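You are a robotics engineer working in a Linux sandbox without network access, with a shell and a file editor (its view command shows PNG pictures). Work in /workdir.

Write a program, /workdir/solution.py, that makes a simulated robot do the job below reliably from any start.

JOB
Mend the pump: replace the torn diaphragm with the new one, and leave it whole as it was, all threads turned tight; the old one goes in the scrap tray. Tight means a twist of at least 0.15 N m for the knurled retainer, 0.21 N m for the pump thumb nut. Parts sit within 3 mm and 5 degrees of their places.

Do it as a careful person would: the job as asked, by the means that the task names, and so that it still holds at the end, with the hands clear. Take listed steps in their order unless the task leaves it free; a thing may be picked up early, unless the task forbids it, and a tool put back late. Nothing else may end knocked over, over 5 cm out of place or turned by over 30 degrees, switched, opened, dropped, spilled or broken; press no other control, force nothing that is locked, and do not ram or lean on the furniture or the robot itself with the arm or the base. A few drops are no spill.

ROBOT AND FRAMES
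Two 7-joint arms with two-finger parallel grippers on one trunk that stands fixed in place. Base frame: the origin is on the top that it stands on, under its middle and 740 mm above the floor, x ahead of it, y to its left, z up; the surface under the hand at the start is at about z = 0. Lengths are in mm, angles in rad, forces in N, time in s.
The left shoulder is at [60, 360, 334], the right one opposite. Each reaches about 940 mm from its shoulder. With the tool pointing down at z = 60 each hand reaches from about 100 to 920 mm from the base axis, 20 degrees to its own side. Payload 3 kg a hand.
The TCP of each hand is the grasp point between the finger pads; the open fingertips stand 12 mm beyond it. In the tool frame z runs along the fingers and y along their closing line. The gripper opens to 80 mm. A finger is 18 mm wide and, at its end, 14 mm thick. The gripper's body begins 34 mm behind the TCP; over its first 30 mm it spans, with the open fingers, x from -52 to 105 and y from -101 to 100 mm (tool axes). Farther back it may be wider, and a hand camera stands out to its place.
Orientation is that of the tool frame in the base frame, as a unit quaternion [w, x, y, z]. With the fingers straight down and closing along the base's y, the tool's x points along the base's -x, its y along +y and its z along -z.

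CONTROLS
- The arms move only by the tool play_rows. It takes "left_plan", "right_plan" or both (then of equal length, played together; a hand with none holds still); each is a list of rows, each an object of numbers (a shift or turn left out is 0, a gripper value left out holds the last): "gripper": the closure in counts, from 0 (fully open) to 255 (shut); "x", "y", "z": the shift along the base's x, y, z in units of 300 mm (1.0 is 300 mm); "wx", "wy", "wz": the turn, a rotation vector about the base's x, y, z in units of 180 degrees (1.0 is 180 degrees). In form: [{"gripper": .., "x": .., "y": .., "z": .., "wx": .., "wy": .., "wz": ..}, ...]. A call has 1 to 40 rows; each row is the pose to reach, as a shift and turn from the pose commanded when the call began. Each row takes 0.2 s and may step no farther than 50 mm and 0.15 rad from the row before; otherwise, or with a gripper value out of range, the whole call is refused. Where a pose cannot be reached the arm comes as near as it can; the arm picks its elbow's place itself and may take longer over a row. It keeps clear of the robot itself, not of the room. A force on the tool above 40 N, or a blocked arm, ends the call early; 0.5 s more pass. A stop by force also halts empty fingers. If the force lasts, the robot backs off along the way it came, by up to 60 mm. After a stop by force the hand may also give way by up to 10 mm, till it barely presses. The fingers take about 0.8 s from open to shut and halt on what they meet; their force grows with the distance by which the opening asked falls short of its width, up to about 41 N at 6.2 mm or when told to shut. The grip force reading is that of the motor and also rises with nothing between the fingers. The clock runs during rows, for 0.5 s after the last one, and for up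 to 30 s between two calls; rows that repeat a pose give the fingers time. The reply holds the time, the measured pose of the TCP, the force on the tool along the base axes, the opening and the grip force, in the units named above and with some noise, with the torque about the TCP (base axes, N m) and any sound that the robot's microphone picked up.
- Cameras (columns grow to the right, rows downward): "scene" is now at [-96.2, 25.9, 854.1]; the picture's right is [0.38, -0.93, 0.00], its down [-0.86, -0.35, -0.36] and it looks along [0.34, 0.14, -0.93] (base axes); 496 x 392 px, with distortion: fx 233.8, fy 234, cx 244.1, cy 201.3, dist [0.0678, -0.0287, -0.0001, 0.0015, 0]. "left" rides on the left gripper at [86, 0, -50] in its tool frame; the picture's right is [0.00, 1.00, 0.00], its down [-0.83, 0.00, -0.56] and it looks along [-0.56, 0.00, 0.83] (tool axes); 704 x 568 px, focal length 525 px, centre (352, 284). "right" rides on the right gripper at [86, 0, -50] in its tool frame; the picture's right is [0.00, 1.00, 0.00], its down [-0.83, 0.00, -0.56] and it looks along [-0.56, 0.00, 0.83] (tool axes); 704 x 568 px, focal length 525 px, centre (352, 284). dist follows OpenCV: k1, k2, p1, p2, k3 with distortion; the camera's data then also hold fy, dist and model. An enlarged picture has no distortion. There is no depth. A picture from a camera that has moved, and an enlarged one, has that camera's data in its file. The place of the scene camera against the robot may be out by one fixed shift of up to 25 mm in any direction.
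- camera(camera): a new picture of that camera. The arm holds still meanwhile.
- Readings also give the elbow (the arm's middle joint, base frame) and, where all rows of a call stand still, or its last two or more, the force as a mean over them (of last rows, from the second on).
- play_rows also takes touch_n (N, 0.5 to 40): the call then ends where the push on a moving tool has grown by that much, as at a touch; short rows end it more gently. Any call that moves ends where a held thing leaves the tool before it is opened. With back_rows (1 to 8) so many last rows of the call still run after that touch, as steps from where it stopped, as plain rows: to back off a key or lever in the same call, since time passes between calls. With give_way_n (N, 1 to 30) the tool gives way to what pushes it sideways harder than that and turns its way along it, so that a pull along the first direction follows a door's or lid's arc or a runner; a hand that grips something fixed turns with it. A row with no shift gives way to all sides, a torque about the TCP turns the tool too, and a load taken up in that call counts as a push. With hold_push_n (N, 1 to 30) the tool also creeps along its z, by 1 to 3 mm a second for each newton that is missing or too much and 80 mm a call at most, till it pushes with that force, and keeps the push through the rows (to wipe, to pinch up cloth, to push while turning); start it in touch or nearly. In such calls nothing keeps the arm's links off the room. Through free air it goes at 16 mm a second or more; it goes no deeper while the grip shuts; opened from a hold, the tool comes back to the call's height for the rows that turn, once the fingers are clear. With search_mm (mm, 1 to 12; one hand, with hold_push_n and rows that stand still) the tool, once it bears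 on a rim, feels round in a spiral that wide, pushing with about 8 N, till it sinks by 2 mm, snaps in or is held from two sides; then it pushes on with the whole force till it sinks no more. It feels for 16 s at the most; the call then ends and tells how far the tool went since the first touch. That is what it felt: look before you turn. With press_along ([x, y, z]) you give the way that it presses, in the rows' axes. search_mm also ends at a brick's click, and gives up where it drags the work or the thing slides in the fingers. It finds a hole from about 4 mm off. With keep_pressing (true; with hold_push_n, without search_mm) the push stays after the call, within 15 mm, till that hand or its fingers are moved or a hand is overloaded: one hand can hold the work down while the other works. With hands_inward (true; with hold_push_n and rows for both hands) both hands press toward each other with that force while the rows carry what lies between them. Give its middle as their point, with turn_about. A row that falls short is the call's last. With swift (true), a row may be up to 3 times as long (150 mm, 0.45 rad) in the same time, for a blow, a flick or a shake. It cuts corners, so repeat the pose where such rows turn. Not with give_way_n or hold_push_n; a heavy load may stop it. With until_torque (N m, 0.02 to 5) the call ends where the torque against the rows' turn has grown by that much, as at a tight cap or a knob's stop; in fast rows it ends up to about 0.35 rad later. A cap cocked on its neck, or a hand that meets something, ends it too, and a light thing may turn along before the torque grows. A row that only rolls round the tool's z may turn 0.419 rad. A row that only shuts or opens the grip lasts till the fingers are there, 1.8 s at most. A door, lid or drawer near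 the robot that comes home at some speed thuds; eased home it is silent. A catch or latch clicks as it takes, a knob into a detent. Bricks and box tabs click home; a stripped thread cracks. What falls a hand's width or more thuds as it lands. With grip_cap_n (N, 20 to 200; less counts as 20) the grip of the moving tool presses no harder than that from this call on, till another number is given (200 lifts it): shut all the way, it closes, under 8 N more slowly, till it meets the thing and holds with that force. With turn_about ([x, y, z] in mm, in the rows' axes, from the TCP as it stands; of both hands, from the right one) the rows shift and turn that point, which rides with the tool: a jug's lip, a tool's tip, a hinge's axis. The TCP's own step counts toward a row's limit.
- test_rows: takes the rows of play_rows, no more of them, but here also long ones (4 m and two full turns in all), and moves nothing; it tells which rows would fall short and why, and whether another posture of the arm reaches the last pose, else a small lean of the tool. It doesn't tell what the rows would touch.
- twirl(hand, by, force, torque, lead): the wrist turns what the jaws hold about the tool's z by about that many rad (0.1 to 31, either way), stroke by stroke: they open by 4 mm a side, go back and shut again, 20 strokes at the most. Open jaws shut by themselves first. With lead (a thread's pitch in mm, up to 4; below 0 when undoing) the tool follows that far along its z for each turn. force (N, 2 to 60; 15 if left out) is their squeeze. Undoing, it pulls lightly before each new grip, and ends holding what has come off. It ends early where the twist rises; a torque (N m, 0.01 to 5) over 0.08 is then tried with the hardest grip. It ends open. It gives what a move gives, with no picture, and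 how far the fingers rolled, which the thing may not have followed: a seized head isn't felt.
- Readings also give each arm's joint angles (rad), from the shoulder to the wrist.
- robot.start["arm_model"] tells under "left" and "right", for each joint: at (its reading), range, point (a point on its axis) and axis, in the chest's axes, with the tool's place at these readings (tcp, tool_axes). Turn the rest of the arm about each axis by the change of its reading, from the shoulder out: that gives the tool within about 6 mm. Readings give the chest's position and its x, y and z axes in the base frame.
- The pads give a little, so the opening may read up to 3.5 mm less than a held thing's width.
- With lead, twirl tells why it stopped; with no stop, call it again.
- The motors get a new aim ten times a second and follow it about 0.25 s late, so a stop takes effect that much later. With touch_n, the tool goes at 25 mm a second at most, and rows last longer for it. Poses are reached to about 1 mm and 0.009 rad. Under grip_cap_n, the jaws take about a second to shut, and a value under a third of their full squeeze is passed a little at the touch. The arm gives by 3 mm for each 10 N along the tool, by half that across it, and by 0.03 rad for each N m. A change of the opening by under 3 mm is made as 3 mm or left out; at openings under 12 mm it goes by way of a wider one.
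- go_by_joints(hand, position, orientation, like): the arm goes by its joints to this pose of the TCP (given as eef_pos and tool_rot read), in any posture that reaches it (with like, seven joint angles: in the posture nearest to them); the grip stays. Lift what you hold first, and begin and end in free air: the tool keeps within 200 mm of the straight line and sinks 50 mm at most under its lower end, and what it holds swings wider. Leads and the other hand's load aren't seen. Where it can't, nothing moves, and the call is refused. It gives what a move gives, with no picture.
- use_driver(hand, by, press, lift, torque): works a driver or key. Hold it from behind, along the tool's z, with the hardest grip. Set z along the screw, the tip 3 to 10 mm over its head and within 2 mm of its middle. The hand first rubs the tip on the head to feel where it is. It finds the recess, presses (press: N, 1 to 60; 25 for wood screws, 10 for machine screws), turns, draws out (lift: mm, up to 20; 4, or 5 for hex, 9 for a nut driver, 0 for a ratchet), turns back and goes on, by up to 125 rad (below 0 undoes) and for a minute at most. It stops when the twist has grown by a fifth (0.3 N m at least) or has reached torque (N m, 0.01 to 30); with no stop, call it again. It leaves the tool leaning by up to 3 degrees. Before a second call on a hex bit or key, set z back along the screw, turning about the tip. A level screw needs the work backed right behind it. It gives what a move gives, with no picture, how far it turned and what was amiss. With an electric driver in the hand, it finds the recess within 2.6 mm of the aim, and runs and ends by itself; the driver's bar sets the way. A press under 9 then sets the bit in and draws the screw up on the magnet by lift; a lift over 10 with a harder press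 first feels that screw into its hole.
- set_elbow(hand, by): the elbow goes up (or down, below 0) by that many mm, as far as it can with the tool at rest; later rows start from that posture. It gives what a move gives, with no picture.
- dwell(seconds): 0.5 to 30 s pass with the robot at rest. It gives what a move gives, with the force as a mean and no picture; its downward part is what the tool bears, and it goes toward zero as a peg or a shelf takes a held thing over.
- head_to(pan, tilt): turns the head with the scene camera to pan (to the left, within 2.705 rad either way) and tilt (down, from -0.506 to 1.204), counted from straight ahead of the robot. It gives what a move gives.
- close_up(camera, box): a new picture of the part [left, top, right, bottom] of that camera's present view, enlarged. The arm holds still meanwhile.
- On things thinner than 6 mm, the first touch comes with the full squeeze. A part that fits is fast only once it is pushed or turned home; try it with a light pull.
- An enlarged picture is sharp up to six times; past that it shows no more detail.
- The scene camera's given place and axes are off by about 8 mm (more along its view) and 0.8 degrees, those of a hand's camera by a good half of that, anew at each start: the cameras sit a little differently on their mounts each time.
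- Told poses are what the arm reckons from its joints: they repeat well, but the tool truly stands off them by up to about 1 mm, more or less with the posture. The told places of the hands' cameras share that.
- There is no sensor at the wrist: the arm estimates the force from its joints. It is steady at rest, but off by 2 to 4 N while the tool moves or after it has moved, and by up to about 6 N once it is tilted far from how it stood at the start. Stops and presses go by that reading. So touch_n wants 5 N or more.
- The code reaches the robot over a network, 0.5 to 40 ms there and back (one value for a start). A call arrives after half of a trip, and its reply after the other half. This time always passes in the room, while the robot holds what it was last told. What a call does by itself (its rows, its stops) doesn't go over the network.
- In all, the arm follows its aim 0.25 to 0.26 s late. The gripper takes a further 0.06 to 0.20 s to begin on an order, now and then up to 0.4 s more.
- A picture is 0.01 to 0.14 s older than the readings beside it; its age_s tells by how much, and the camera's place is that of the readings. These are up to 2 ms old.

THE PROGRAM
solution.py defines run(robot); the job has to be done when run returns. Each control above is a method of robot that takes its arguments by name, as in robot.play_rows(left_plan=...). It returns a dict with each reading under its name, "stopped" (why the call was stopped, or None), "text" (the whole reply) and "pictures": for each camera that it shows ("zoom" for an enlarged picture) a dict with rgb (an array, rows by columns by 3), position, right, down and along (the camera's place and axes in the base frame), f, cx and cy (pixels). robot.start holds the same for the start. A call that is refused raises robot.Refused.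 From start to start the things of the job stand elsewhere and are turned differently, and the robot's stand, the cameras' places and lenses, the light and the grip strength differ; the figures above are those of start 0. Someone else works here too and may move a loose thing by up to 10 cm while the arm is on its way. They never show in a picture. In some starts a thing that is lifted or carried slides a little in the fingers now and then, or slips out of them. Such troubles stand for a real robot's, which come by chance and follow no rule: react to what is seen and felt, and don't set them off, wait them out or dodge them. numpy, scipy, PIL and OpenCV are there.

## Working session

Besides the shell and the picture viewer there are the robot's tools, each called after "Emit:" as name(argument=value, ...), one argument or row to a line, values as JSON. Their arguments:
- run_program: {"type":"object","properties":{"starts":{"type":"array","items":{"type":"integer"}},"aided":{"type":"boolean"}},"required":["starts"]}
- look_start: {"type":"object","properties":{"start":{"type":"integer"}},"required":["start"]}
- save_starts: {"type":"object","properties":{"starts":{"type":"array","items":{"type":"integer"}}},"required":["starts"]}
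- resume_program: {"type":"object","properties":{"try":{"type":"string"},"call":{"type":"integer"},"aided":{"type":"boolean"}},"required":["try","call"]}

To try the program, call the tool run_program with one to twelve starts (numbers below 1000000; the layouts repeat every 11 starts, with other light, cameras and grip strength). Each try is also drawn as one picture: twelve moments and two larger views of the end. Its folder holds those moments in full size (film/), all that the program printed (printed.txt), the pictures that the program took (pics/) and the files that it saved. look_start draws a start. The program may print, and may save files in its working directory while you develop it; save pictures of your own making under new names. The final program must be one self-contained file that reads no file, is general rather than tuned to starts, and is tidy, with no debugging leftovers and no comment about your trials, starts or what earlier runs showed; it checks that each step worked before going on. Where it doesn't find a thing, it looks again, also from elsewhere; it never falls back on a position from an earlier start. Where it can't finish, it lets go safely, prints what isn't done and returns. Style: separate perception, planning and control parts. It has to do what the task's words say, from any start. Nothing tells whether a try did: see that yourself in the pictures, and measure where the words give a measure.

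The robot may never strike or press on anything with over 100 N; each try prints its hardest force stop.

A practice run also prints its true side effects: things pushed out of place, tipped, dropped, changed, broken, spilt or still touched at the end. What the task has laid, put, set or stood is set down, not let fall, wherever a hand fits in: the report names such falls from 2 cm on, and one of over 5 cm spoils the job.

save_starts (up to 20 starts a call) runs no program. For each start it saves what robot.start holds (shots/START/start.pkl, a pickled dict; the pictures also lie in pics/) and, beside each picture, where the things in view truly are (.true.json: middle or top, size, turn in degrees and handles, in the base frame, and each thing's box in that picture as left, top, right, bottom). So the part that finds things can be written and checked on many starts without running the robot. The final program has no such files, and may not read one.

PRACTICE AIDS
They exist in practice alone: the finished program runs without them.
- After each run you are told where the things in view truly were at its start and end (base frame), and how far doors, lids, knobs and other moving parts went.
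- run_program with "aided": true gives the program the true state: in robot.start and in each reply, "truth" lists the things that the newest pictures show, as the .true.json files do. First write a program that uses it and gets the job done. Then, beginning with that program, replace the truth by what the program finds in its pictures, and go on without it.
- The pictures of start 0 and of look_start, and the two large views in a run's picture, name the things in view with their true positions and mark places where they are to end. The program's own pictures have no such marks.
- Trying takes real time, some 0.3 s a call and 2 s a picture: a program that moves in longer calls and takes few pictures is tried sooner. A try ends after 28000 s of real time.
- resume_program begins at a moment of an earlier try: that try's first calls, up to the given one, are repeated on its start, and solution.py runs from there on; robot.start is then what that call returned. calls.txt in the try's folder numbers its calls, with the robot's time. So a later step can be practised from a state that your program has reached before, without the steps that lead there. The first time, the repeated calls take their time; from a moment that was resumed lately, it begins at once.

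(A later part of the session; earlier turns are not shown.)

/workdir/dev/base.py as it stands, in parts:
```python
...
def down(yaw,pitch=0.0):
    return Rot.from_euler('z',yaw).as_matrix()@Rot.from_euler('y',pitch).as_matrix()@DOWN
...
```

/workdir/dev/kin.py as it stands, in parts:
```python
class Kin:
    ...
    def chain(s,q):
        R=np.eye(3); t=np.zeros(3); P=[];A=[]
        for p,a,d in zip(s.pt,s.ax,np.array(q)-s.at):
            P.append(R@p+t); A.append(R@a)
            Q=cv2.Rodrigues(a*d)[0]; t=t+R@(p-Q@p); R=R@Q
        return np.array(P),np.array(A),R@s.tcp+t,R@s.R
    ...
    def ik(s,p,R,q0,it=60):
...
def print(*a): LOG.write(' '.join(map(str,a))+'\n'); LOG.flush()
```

```bash
cd /workdir && ls -la . dev runs && cat dev/base.py dev/kin.py dev/exp.py
```

```text
.:
total 40
drwxr-xr-x  7 agent agent 4096 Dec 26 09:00 .
drwxr-xr-x 22 root  root  4096 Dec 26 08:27 ..
drwxr-xr-x  2 agent agent 4096 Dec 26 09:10 dev
drwxr-xr-x  2 agent agent 4096 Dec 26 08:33 pics
drwxr-xr-x 18 agent agent 4096 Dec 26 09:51 runs
drwxr-xr-x 28 agent agent 4096 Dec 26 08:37 shots
-rw-r--r--  1 agent agent 7595 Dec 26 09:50 solution.py
drwxr-xr-x  3 agent agent 4096 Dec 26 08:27 start0

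dev:
total 24
drwxr-xr-x 2 agent agent 4096 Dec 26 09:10 .
drwxr-xr-x 7 agent agent 4096 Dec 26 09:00 ..
-rw-r--r-- 1 agent agent 2940 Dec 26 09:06 base.py
-rw-r--r-- 1 agent agent 1966 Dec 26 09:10 exp.py
-rw-r--r-- 1 agent agent 1393 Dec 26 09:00 kin.py
-rw-r--r-- 1 agent agent  474 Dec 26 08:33 tile.py

runs:
total 72
drwxr-xr-x 18 agent agent 4096 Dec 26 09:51 .
drwxr-xr-x  7 agent agent 4096 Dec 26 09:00 ..
drwxr-xr-x  4 agent agent 4096 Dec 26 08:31 002_start0
drwxr-xr-x  4 agent agent 4096 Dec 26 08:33 003_start3
drwxr-xr-x  4 agent agent 4096 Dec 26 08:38 005_start3
drwxr-xr-x  4 agent agent 4096 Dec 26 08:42 006_start8
drwxr-xr-x  4 agent agent 4096 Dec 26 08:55 007_start8
drwxr-xr-x  4 agent agent 4096 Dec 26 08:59 008_start1
drwxr-xr-x  4 agent agent 4096 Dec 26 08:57 008_start10
drwxr-xr-x  4 agent agent 4096 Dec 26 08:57 008_start4
drwxr-xr-x  4 agent agent 4096 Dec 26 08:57 008_start9
drwxr-xr-x  4 agent agent 4096 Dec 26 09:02 009_start8
drwxr-xr-x  4 agent agent 4096 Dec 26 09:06 010_start8
drwxr-xr-x  4 agent agent 4096 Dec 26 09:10 011_start8
drwxr-xr-x  4 agent agent 4096 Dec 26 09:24 012_start8
drwxr-xr-x  4 agent agent 4096 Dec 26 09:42 013_start8
drwxr-xr-x  4 agent agent 4096 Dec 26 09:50 014_start8
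drwxr-xr-x  4 agent agent 4096 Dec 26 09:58 015_start8
import numpy as np, cv2, pickle
from scipy.spatial.transform import Rotation as Rot

def quat_R(q): return Rot.from_quat([q[1],q[2],q[3],q[0]]).as_matrix()
def R_quat(R):
    x,y,z,w=Rot.from_matrix(R).as_quat(); return [float(w),float(x),float(y),float(z)]
DOWN=np.diag([-1.,1,-1])
def down(yaw,pitch=0.0):
    return Rot.from_euler('z',yaw).as_matrix()@Rot.from_euler('y',pitch).as_matrix()@DOWN
class Arm:
    def __init__(s,robot,hand):
        s.robot=robot; s.hand=hand; s.r=robot.start
        s.p=np.array(s.r[hand+'_eef_pos']); s.R=quat_R(s.r[hand+'_tool_rot'])
    def rows(s,p,R,step=45,astep=0.14):
        d=np.array(p,float)-s.p; w=Rot.from_matrix(R@s.R.T).as_rotvec()
        n=max(1,int(np.ceil(max(np.linalg.norm(d)/step,np.linalg.norm(w)/astep))))
        return [dict(zip(['x','y','z','wx','wy','wz'],map(float,[*(d*k/n/300),*(w*k/n/np.pi)]))) for k in range(1,n+1)]
    def move(s,p,R=None,step=45,**kw):
        R=s.R if R is None else R
        rows=s.rows(p,R,step)
        s.r=s.robot.play_rows(**{s.hand+'_plan':rows},**kw)
        s.p=np.array(p,float); s.R=R
        m=np.array(s.r[s.hand+'_eef_pos'])
        print('move',s.hand,np.round(p,1),'->',m,s.r['stopped'],s.r[s.hand+'_joint angles'])
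        if 'commanded pose is now' in s.r['text'] or 'out of reach' in s.r['text']:
            brief(s.r,s.hand)
            s.p=m; s.R=quat_R(s.r[s.hand+'_tool_rot'])
        return s.r
CAMP=np.array([86.,0,-50]); CAMA=np.array([-0.5611,0,0.8277])
def look_pose(target,dist,yaw,pitch=0.0):
    R=down(yaw,pitch)
    return np.array(target,float)-R@(CAMP+CAMA*dist),R
def snap(robot,cam,name,box=None):
    r=robot.camera(camera=cam) if box is None else robot.close_up(camera=cam,box=box)
    p=r['pictures'][cam if box is None else 'zoom']
    pickle.dump((p,{k:v for k,v in r.items() if k!='pictures'}),open(name+'.pkl','wb'))
    cv2.imwrite(name+'.png',p['rgb'][::-1,::-1,::-1])
    return r
def brief(r,hand='right'):
    extra=[l for l in r['text'].split('\n') if not l.startswith(('left_','right_','chest','t:','head pan')) and 'joints allow' not in l and 'so far' not in l and not l.startswith('stopped')]
    R=quat_R(r[hand+'_tool_rot'])
    print('  t',r['t'],r[hand+'_eef_pos'],'yaw %.1f'%np.degrees(np.arctan2(-R[1,0],-R[0,0])),'F',r[hand+'_ft_force'],'T',r[hand+'_torque'],'open',r[hand+'_opening'],r[hand+'_gripper_force'],r['stopped'],extra)
def truth(r,*names):
    for t in r.get('truth',[]):
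        if any(n in t['name'] for n in names): print('   TRUTH',t['name'],t.get('centre'),t.get('size'),t.get('yaw'),t.get('tilt'),t.get('foot_top_z'))
def sync(a,r):
    a.r=r; a.p=np.array(r[a.hand+'_eef_pos']); a.R=quat_R(r[a.hand+'_tool_rot'])
def counts(w): return float(np.clip(255*(1-w/80),0,255))
def grip(a,w,**kw):
    a.r=a.robot.play_rows(**{a.hand+'_plan':[{'gripper':counts(w)}]},**kw); brief(a.r,a.hand); return a.r
def find(r,name): return [t for t in r.get('truth',[]) if t['name']==name]
class Kin:
    def __init__(s,start,hand):
        m=start['arm_model'][hand]; o=np.array(start['chest position'])
        s.at=np.array(m['at']); s.range=np.array(m['range']); s.pt=np.array(m['point'])+o
        s.ax=np.array(m['axis']); s.ax/=np.linalg.norm(s.ax,axis=1)[:,None]
        s.tcp=np.array(m['tcp'])+o; s.R=Rot.from_matrix(np.array(m['tool_axes']).T).as_matrix()
    def chain(s,q):
        R=np.eye(3); t=np.zeros(3); P=[];A=[]
        for p,a,d in zip(s.pt,s.ax,np.array(q)-s.at):
            P.append(R@p+t); A.append(R@a)
            Q=cv2.Rodrigues(a*d)[0]; t=t+R@(p-Q@p); R=R@Q
        return np.array(P),np.array(A),R@s.tcp+t,R@s.R
    def fk(s,q): return s.chain(q)[2:]
    def ik(s,p,R,q0,it=60):
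        q=np.array(q0,float)
        for k in range(it):
            P,A,t,Rt=s.chain(q)
            e=np.r_[(p-t)/300,cv2.Rodrigues(R@Rt.T)[0].ravel()]
            if np.linalg.norm(e)<2e-4: return q
            J=np.vstack([np.cross(A,t-P).T/300,A.T])
            dq=J.T@np.linalg.solve(J@J.T+1e-3*np.eye(6),e)
            q=np.clip(q+dq*min(1,0.4/np.abs(dq).max()),s.range[:,0]+.03,s.range[:,1]-.03)
        return None
def goj(a,q):
    p,R=a.kin.fk(q)
    r=a.robot.go_by_joints(hand=a.hand,position=p.tolist(),orientation=R_quat(R),like=list(map(float,q))); sync(a,r); return r
LOG=open('log.txt','w')
def print(*a): LOG.write(' '.join(map(str,a))+'\n'); LOG.flush()
Z=np.array([0,0,1.])
def still(a):
    r=a.robot.dwell(seconds=0.5); brief(r,a.hand); print('   mean',r.get(a.hand+'_mean force')); return r
def RZ(t): return Rot.from_euler('z',t).as_matrix()
def play(a,way,**kw):
    rows=[]
    for dz,dyaw,w in way:
        row={'z':dz/300,'wz':dyaw/np.pi}
        if w is not None: row['gripper']=counts(w)
        rows.append(row)
    a.r=a.robot.play_rows(right_plan=rows,**kw)
    if 'commanded pose is now' in a.r['text'] or 'out of reach' in a.r['text']: sync(a,a.r)
    else: a.p=a.p+Z*way[-1][0]; a.R=RZ(way[-1][1])@a.R
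    brief(a.r); return a.r
def undo(a,stroke,pitch,wopen,wshut,pull_from):
    n=int(np.ceil(stroke/0.41)); rise=pitch*stroke/2/np.pi; total=0; pulled=0
    for k in range(40):
        way=[]; z=0;y=0
        if k:
            z=-pulled
            if pulled: way.append((z,0,None))
            way.append((z,0,wopen))
            way+=[(z,-stroke*i/n,None) for i in range(1,n+1)]; y=-stroke
            way.append((z,y,None))
        way.append((z,y,wshut))
        way+=[(z+rise*i/n,y+stroke*i/n,None) for i in range(1,n+1)]
        total+=stroke; pulled=3.0 if total>pull_from else 0
        if pulled: way.append((z+rise+pulled,y+stroke,None))
        r=play(a,way)
        lag=a.p[2]-r['right_eef_pos'][2]
        print('turns %.2f lag %.2f'%(total/2/np.pi,lag))
        if r['stopped']: return False
        if pulled and lag<1.5: return True
def views(a,c,yaw,name,z):
    a.move(c+Z*(z+85),down(yaw)); truth(snap(a.robot,'right',name+'_h'),'nut','plate','gask','head','diaph','retain')
    p,R=look_pose(c+Z*z,190,yaw,0.595); a.move(p,R); snap(a.robot,'right',name+'_t',[146,118,558,450])
    a.move(c+Z*(z+85),down(yaw))
def park(a,spot,z,yaw,w):
    a.move([*a.p[:2],200],step=15); brief(a.r)
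    a.move([*spot,200],down(yaw)); a.move([*spot,z+15]); a.move([*spot,z],step=4); brief(a.r); grip(a,w); a.move([*spot,z+80])
    snap(a.robot,'right','park%d_%d'%tuple(spot)); a.move([*spot,230])
```

```bash
cd /workdir && nproc && free -g && ls shots/0 shots/0/pics runs/015_start8 && python3 -c "
import json;d=json.load(open('shots/0/pics/'+sorted([f for f in __import__('os').listdir('shots/0/pics') if 'true' in f])[-1]));print(json.dumps(d)[:6000])"
```

```text
2
               total        used        free      shared  buff/cache   available
Mem:               3           0           3           0           0           3
Swap:              0           0           0
runs/015_start8:
calls.txt
film
film.png
log.txt
on0.pkl
on0.png
on1.pkl
on1.png
on2.pkl
on2.png
on3.pkl
on3.png
on_end.pkl
on_end.png
on_end2.pkl
on_end2.png
pics
printed.txt
solution.py

shots/0:
pics
start.pkl

shots/0/pics:
000_left.json
000_left.png
000_left.true.json
000_right.json
000_right.png
000_right.true.json
000_scene.json
000_scene.png
000_scene.true.json
{"time_s": 0.0, "things": [{"name": "pump body", "centre": [163.0, 174.0, 71.0], "size": [220.0, 110.0, 142.0], "yaw": -131.0, "tilt": 0, "foot_top_z": [0.0, 142.0], "box": [209, 168, 259, 237]}, {"name": "chamber plate", "centre": [192.0, 208.0, 90.0], "size": [112.0, 56.0, 16.0], "yaw": -131.0, "tilt": 0, "foot_top_z": [82.0, 98.0], "box": [214, 179, 239, 202]}, {"name": "head gasket", "centre": [192.0, 208.0, 109.0], "size": [112.0, 56.0, 4.0], "yaw": -131.0, "tilt": 0, "foot_top_z": [107.0, 111.0], "box": [214, 174, 239, 200]}, {"name": "pump head", "centre": [185.0, 214.0, 121.0], "size": [112.0, 70.0, 20.0], "yaw": -131.0, "tilt": 0, "foot_top_z": [111.0, 131.0], "box": [211, 167, 238, 199]}, {"name": "pump thumb nut", "centre": [221.0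, 241.0, 139.0], "size": [29.0, 29.0, 17.0], "yaw": -131.0, "tilt": 0, "foot_top_z": [131.0, 148.0], "box": [216, 165, 225, 174]}, {"name": "pump thumb nut", "centre": [163.0, 175.0, 139.0], "size": [29.0, 29.0, 17.0], "yaw": -131.0, "tilt": 0, "foot_top_z": [131.0, 148.0], "box": [227, 186, 236, 195]}, {"name": "pump scrap", "top": [162.0, -61.0, 4.0], "size": [124.0, 124.0], "yaw": -120.0}, {"name": "pump leaflet", "centre": [444.0, 209.0, 133.0], "size": [420.0, 193.0, 265.0], "yaw": -76.0, "tilt": 0, "foot_top_z": [0.0, 265.0], "box": [193, 75, 322, 171]}]}
```

View /workdir/runs/015_start8/film.png

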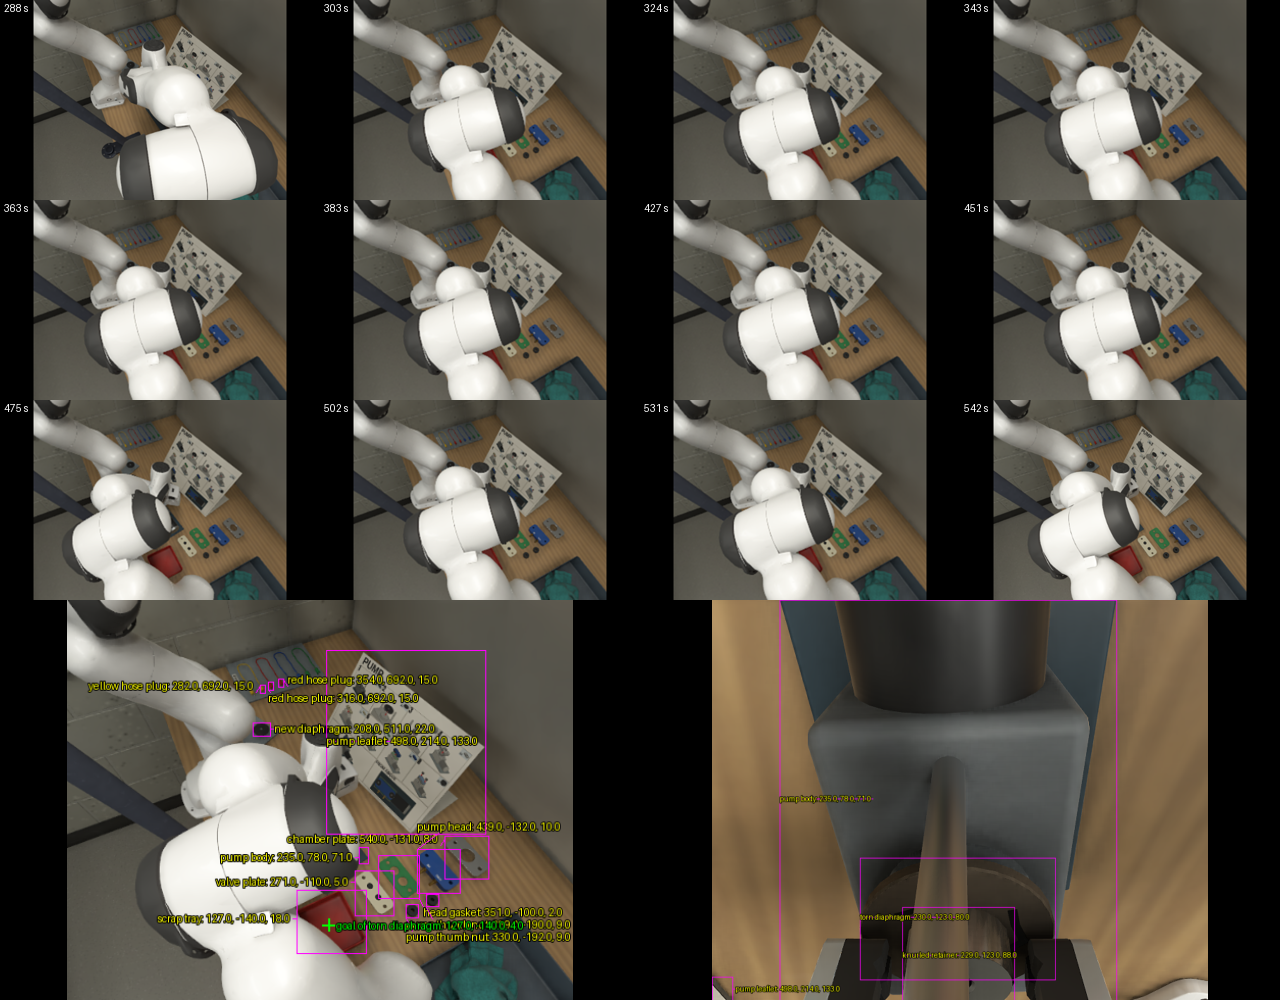

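```bash
cd /workdir && ls runs/012_start8 runs/013_start8 runs/014_start8 runs/003_start3 && python3 dev/tile.py /tmp/a.png 3 runs/003_start3/a1.png runs/003_start3/a2.png runs/003_start3/a3.png runs/003_start3/b1.png runs/003_start3/b2.png runs/003_start3/b3.png; cat dev/tile.py
```

```text
runs/003_start3:
a1.pkl
a1.png
a2.pkl
a2.png
a3.pkl
a3.png
a4.pkl
a4.png
a5.pkl
a5.png
b1.pkl
b1.png
b2.pkl
b2.png
b3.pkl
b3.png
b4.pkl
b4.png
calls.txt
film
film.png
pics
printed.txt
solution.py

runs/012_start8:
cal0.pkl
cal0.png
cal1.pkl
cal1.png
calls.txt
film
film.png
full_h.pkl
full_h.png
full_t.pkl
full_t.png
gasket_h.pkl
gasket_h.png
gasket_t.pkl
gasket_t.png
head_grip.pkl
head_grip.png
head_h.pkl
head_h.png
head_t.pkl
head_t.png
head_up.pkl
head_up.png
log.txt
nut0_up.pkl
nut0_up.png
nut1_up.pkl
nut1_up.png
park330_-190.pkl
park330_-190.png
park390_-190.pkl
park390_-190.png
park450_-130.pkl
park450_-130.png
pics
printed.txt
solution.py

runs/013_start8:
bare_h.pkl
bare_h.png
bare_t.pkl
bare_t.png
calls.txt
chamber_grip.pkl
chamber_grip.png
chamber_h.pkl
chamber_h.png
chamber_t.pkl
chamber_t.png
chamber_up.pkl
chamber_up.png
film
film.png
gasket_grip.pkl
gasket_grip.png
gasket_up.pkl
gasket_up.png
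log.txt
park270_-110.pkl
park270_-110.png
park350_-100.pkl
park350_-100.png
park540_-130.pkl
park540_-130.png
pics
printed.txt
side0.pkl
side0.png
side1.pkl
side1.png
solution.py
valve_grip.pkl
valve_grip.png
valve_h.pkl
valve_h.png
valve_t.pkl
valve_t.png
valve_up.pkl
valve_up.png

runs/014_start8:
calls.txt
film
film.png
log.txt
park300_-20.pkl
park300_-20.png
pics
printed.txt
ret_grip.pkl
ret_grip.png
ret_off.pkl
ret_off.png
ret_up.pkl
ret_up.png
seat.pkl
seat.png
side0.pkl
side0.png
solution.py
torn_grip.pkl
torn_grip.png
torn_h.pkl
torn_h.png
torn_t.pkl
torn_t.png
torn_up.pkl
torn_up.png
import sys
from PIL import Image
out,cols=sys.argv[1],int(sys.argv[2]); fs=sys.argv[3:]
sc=1.0
if fs[0].startswith('x'): sc=float(fs[0][1:]); fs=fs[1:]
ims=[Image.open(f).convert('RGB') for f in fs]
ims=[i.resize((int(i.size[0]*sc),int(i.size[1]*sc)),Image.LANCZOS) for i in ims]
w=max(i.size[0] for i in ims); h=max(i.size[1] for i in ims)
W=Image.new('RGB',(cols*w,((len(ims)+cols-1)//cols)*h))
for k,im in enumerate(ims): W.paste(im,((k%cols)*w,(k//cols)*h))
W.save(out)
```

View /tmp/a.png

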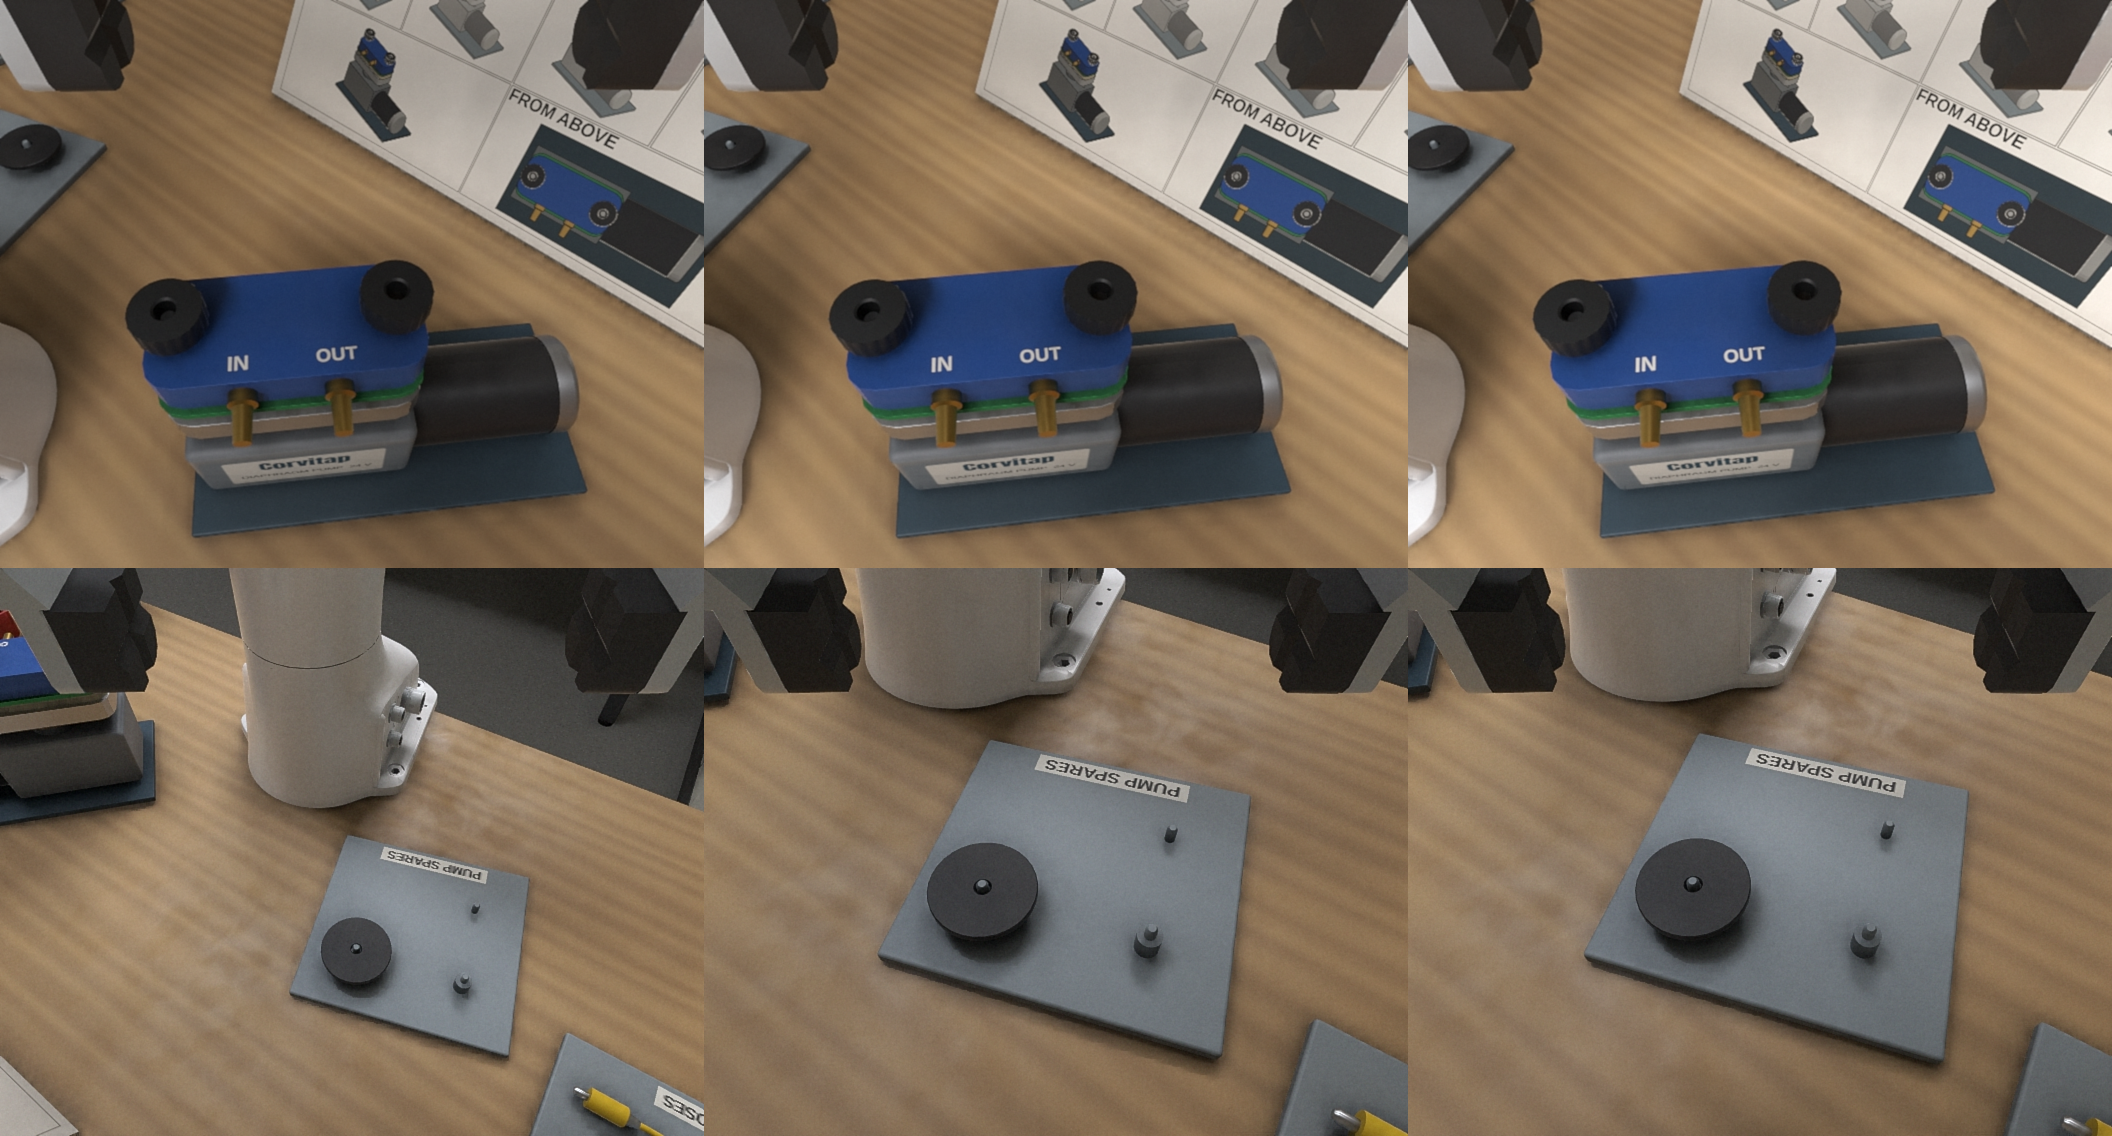

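```bash
cd /workdir && cat > /tmp/ik1.py <<'E'
import sys,pickle,numpy as np
src=open('dev/base.py').read()+open('dev/kin.py').read().split('LOG=')[0]
exec(src)
st=pickle.load(open('shots/0/start.pkl','rb'))
k=Kin(st,'left'); print(k.range.T)
P,A,t,R=k.chain(np.zeros(7)); print(P.round(1),A.round(2),t.round(1),R.round(2))
rng=np.random.default_rng(0)
for xy in [(160,484),(159,479),(182,499),(210,470),(234,503)]:
  d=np.array(xy)-[60,360]; az=np.arctan2(d[1],d[0]); print(xy,np.hypot(*d).round(),az.round(2))
  for tilt in (0,0.2,0.4,0.6):
    for yawoff in (np.pi,0):
      R=Rot.from_rotvec(tilt*np.array([-np.sin(az),np.cos(az),0])).as_matrix()@down(az+yawoff)
      best=[]
      for i in range(60):
        q=k.ik(np.r_[xy,30.],R,rng.uniform(k.range[:,0],k.range[:,1]))
        if q is not None: best.append((np.minimum(q-k.range[:,0],k.range[:,1]-q).min(),q))
      best.sort(key=lambda b:-b[0])
      print('  tilt',tilt,'yawoff %.1f'%yawoff,'z',R[:,2].round(2),len(best),[(round(b[0],2),b[1].round(2).tolist()) for b in best[:1]])
E
python3 /tmp/ik1.py; python3 dev/tile.py /tmp/a.png 6 x0.45 $(for i in 0 1 2 3 4 5 6 7 8 9 10 11 12 13 14 15 16 17 18 19 20 21 22 33; do echo shots/$i/pics/000_right.png; done)
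```

```text
[[-2.86234 -1.72788 -2.86234  0.10472 -2.86234 -0.57596 -3.64774]
 [ 2.86234  1.72788  2.86234  3.03687  2.86234  3.12414  2.07694]]
[[  60.   360.   334. ]
 [  60.   360.   334. ]
 [  60.   360.   650. ]
 [ 142.5  359.9  650.1]
 [  60.1  360.  1034.1]
 [  60.1  360.  1034.1]
 [ -27.8  360.  1141.1]] [[ 0.  0. -1.]
 [ 0.  1.  0.]
 [ 0.  0. -1.]
 [ 0.  1.  0.]
 [-0.  0. -1.]
 [ 0.  1.  0.]
 [-0.  0. -1.]] [ -27.8  359.9 1241.1] [[ 1.  0.  0.]
 [-0.  1. -0.]
 [-0.  0.  1.]]
(160, 484) 159.0 0.89
  tilt 0 yawoff 3.1 z [ 0.  0. -1.] 4 [(np.float64(0.09), [-1.36, 0.23, 0.12, 2.95, -2.5, 0.04, -0.99])]
  tilt 0 yawoff 0.0 z [ 0.  0. -1.] 2 [(np.float64(0.1), [-0.52, 0.23, -0.07, 2.93, 2.58, 0.03, -2.27])]
  tilt 0.2 yawoff 3.1 z [-0.12 -0.15 -0.98] 7 [(np.float64(0.13), [-1.49, 0.44, 0.88, 2.91, 2.01, -0.32, 1.39])]
  tilt 0.2 yawoff 0.0 z [-0.12 -0.15 -0.98] 1 [(np.float64(0.07), [-1.75, 0.6, 1.09, 2.96, 1.74, -0.49, -1.51])]
  tilt 0.4 yawoff 3.1 z [-0.24 -0.3  -0.92] 2 [(np.float64(0.03), [-0.65, 0.53, -0.31, 2.61, -2.83, -0.44, -0.37])]
  tilt 0.4 yawoff 0.0 z [-0.24 -0.3  -0.92] 4 [(np.float64(0.05), [-1.47, 0.62, 0.72, 2.68, 2.4, -0.52, -2.27])]
  tilt 0.6 yawoff 3.1 z [-0.35 -0.44 -0.83] 22 [(np.float64(0.16), [0.26, -1.53, -1.97, 2.88, -1.47, 1.8, -2.21])]
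  tilt 0.6 yawoff 0.0 z [-0.35 -0.44 -0.83] 27 [(np.float64(0.16), [0.26, -1.53, -1.97, 2.88, -1.47, 1.8, 0.93])]
(159, 479) 155.0 0.88
  tilt 0 yawoff 3.1 z [ 0.  0. -1.] 3 [(np.float64(0.09), [-0.45, 0.23, -0.1, 2.95, 2.56, 0.04, 0.91])]
  tilt 0 yawoff 0.0 z [ 0.  0. -1.] 3 [(np.float64(0.09), [-0.48, 0.23, -0.09, 2.95, 2.59, 0.04, -2.27])]
  tilt 0.2 yawoff 3.1 z [-0.13 -0.15 -0.98] 5 [(np.float64(0.21), [1.95, -0.38, -2.6, 2.83, 2.44, -0.24, 0.91])]
  tilt 0.2 yawoff 0.0 z [-0.13 -0.15 -0.98] 6 [(np.float64(0.18), [1.87, -0.39, -2.5, 2.86, 2.3, -0.25, -2.05])]
  tilt 0.4 yawoff 3.1 z [-0.25 -0.3  -0.92] 2 [(np.float64(0.06), [-0.29, 0.62, -0.73, 2.69, -2.38, -0.51, -0.89])]
  tilt 0.4 yawoff 0.0 z [-0.25 -0.3  -0.92] 5 [(np.float64(0.03), [-0.64, 0.53, -0.3, 2.63, -2.83, -0.43, -3.51])]
  tilt 0.6 yawoff 3.1 z [-0.36 -0.43 -0.83] 11 [(np.float64(0.14), [0.35, -1.32, -1.96, 2.9, -1.4, 1.59, -2.24])]
  tilt 0.6 yawoff 0.0 z [-0.36 -0.43 -0.83] 14 [(np.float64(0.15), [-2.0, -1.57, 1.98, 2.89, 1.5, 1.85, -0.93])]
(182, 499) 185.0 0.85
  tilt 0 yawoff 3.1 z [ 0.  0. -1.] 4 [(np.float64(0.19), [-0.71, 0.26, 0.07, 2.84, 2.65, -0.04, 0.71])]
  tilt 0 yawoff 0.0 z [ 0.  0. -1.] 9 [(np.float64(0.12), [-1.27, 0.24, 0.05, 2.92, -2.31, 0.02, 1.95])]
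  tilt 0.2 yawoff 3.1 z [-0.13 -0.15 -0.98] 2 [(np.float64(0.03), [0.01, 0.65, -1.06, 2.86, -1.84, -0.55, -1.48])]
  tilt 0.2 yawoff 0.0 z [-0.13 -0.15 -0.98] 6 [(np.float64(0.13), [-1.59, 0.56, 0.97, 2.83, 1.97, -0.45, -1.77])]
  tilt 0.4 yawoff 3.1 z [-0.26 -0.29 -0.92] 10 [(np.float64(0.09), [0.45, -0.98, -1.91, 2.95, -1.4, 1.15, -2.27])]
  tilt 0.4 yawoff 0.0 z [-0.26 -0.29 -0.92] 14 [(np.float64(0.1), [1.19, 1.49, -1.19, 2.94, 1.61, 1.66, -0.9])]
  tilt 0.6 yawoff 3.1 z [-0.37 -0.42 -0.83] 32 [(np.float64(0.23), [0.43, -1.44, -1.93, 2.81, -1.39, 1.69, -2.21])]
  tilt 0.6 yawoff 0.0 z [-0.37 -0.42 -0.83] 30 [(np.float64(0.23), [1.0, 1.41, -1.21, 2.81, 1.38, 1.66, -0.92])]
(210, 470) 186.0 0.63
  tilt 0 yawoff 3.1 z [ 0.  0. -1.] 8 [(np.float64(0.16), [-0.38, 0.25, 0.04, 2.88, 2.45, -0.02, 0.99])]
  tilt 0 yawoff 0.0 z [ 0.  0. -1.] 7 [(np.float64(0.11), [-0.15, 0.23, -0.1, 2.93, 2.26, 0.03, -1.88])]
  tilt 0.2 yawoff 3.1 z [-0.16 -0.12 -0.98] 4 [(np.float64(0.2), [-0.03, 0.49, -0.82, 2.79, -2.14, -0.38, -1.19])]
  tilt 0.2 yawoff 0.0 z [-0.16 -0.12 -0.98] 10 [(np.float64(0.21), [-1.21, 0.48, 0.8, 2.78, 2.18, -0.37, -1.98])]
  tilt 0.4 yawoff 3.1 z [-0.31 -0.23 -0.92] 18 [(np.float64(0.1), [-2.64, 1.41, 1.2, 2.94, -1.58, 1.59, -2.24])]
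  tilt 0.4 yawoff 0.0 z [-0.31 -0.23 -0.92] 14 [(np.float64(0.1), [-1.72, -1.53, 1.96, 2.94, 1.63, 1.71, -0.9])]
  tilt 0.6 yawoff 3.1 z [-0.46 -0.33 -0.83] 28 [(np.float64(0.23), [-2.5, 1.48, 1.21, 2.8, -1.4, 1.73, -2.21])]
  tilt 0.6 yawoff 0.0 z [-0.46 -0.33 -0.83] 31 [(np.float64(0.23), [1.23, 1.47, -1.21, 2.8, 1.4, 1.72, -0.93])]
(234, 503) 225.0 0.69
  tilt 0 yawoff 3.1 z [ 0.  0. -1.] 17 [(np.float64(0.21), [-0.63, 0.28, 0.26, 2.83, 2.15, -0.08, 1.29])]
  tilt 0 yawoff 0.0 z [ 0.  0. -1.] 6 [(np.float64(0.1), [-1.63, 0.26, 0.5, 2.94, -1.81, 0.13, 1.36])]
  tilt 0.2 yawoff 3.1 z [-0.15 -0.13 -0.98] 15 [(np.float64(0.19), [-1.05, 0.48, 0.5, 2.58, 2.58, -0.39, 0.65])]
  tilt 0.2 yawoff 0.0 z [-0.15 -0.13 -0.98] 18 [(np.float64(0.1), [0.62, -0.93, -1.91, 2.94, -1.55, 0.98, 0.94])]
  tilt 0.4 yawoff 3.1 z [-0.3  -0.25 -0.92] 25 [(np.float64(0.21), [0.58, -1.44, -1.9, 2.82, -1.52, 1.58, -2.22])]
  tilt 0.4 yawoff 0.0 z [-0.3  -0.25 -0.92] 27 [(np.float64(0.21), [0.61, -1.34, -1.9, 2.82, -1.48, 1.49, 0.91])]
  tilt 0.6 yawoff 3.1 z [-0.44 -0.36 -0.83] 26 [(np.float64(0.34), [-2.38, 1.31, 1.23, 2.7, -1.27, 1.55, -2.25])]
  tilt 0.6 yawoff 0.0 z [-0.44 -0.36 -0.83] 30 [(np.float64(0.33), [0.96, 1.17, -1.22, 2.71, 1.21, 1.42, -0.86])]
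```

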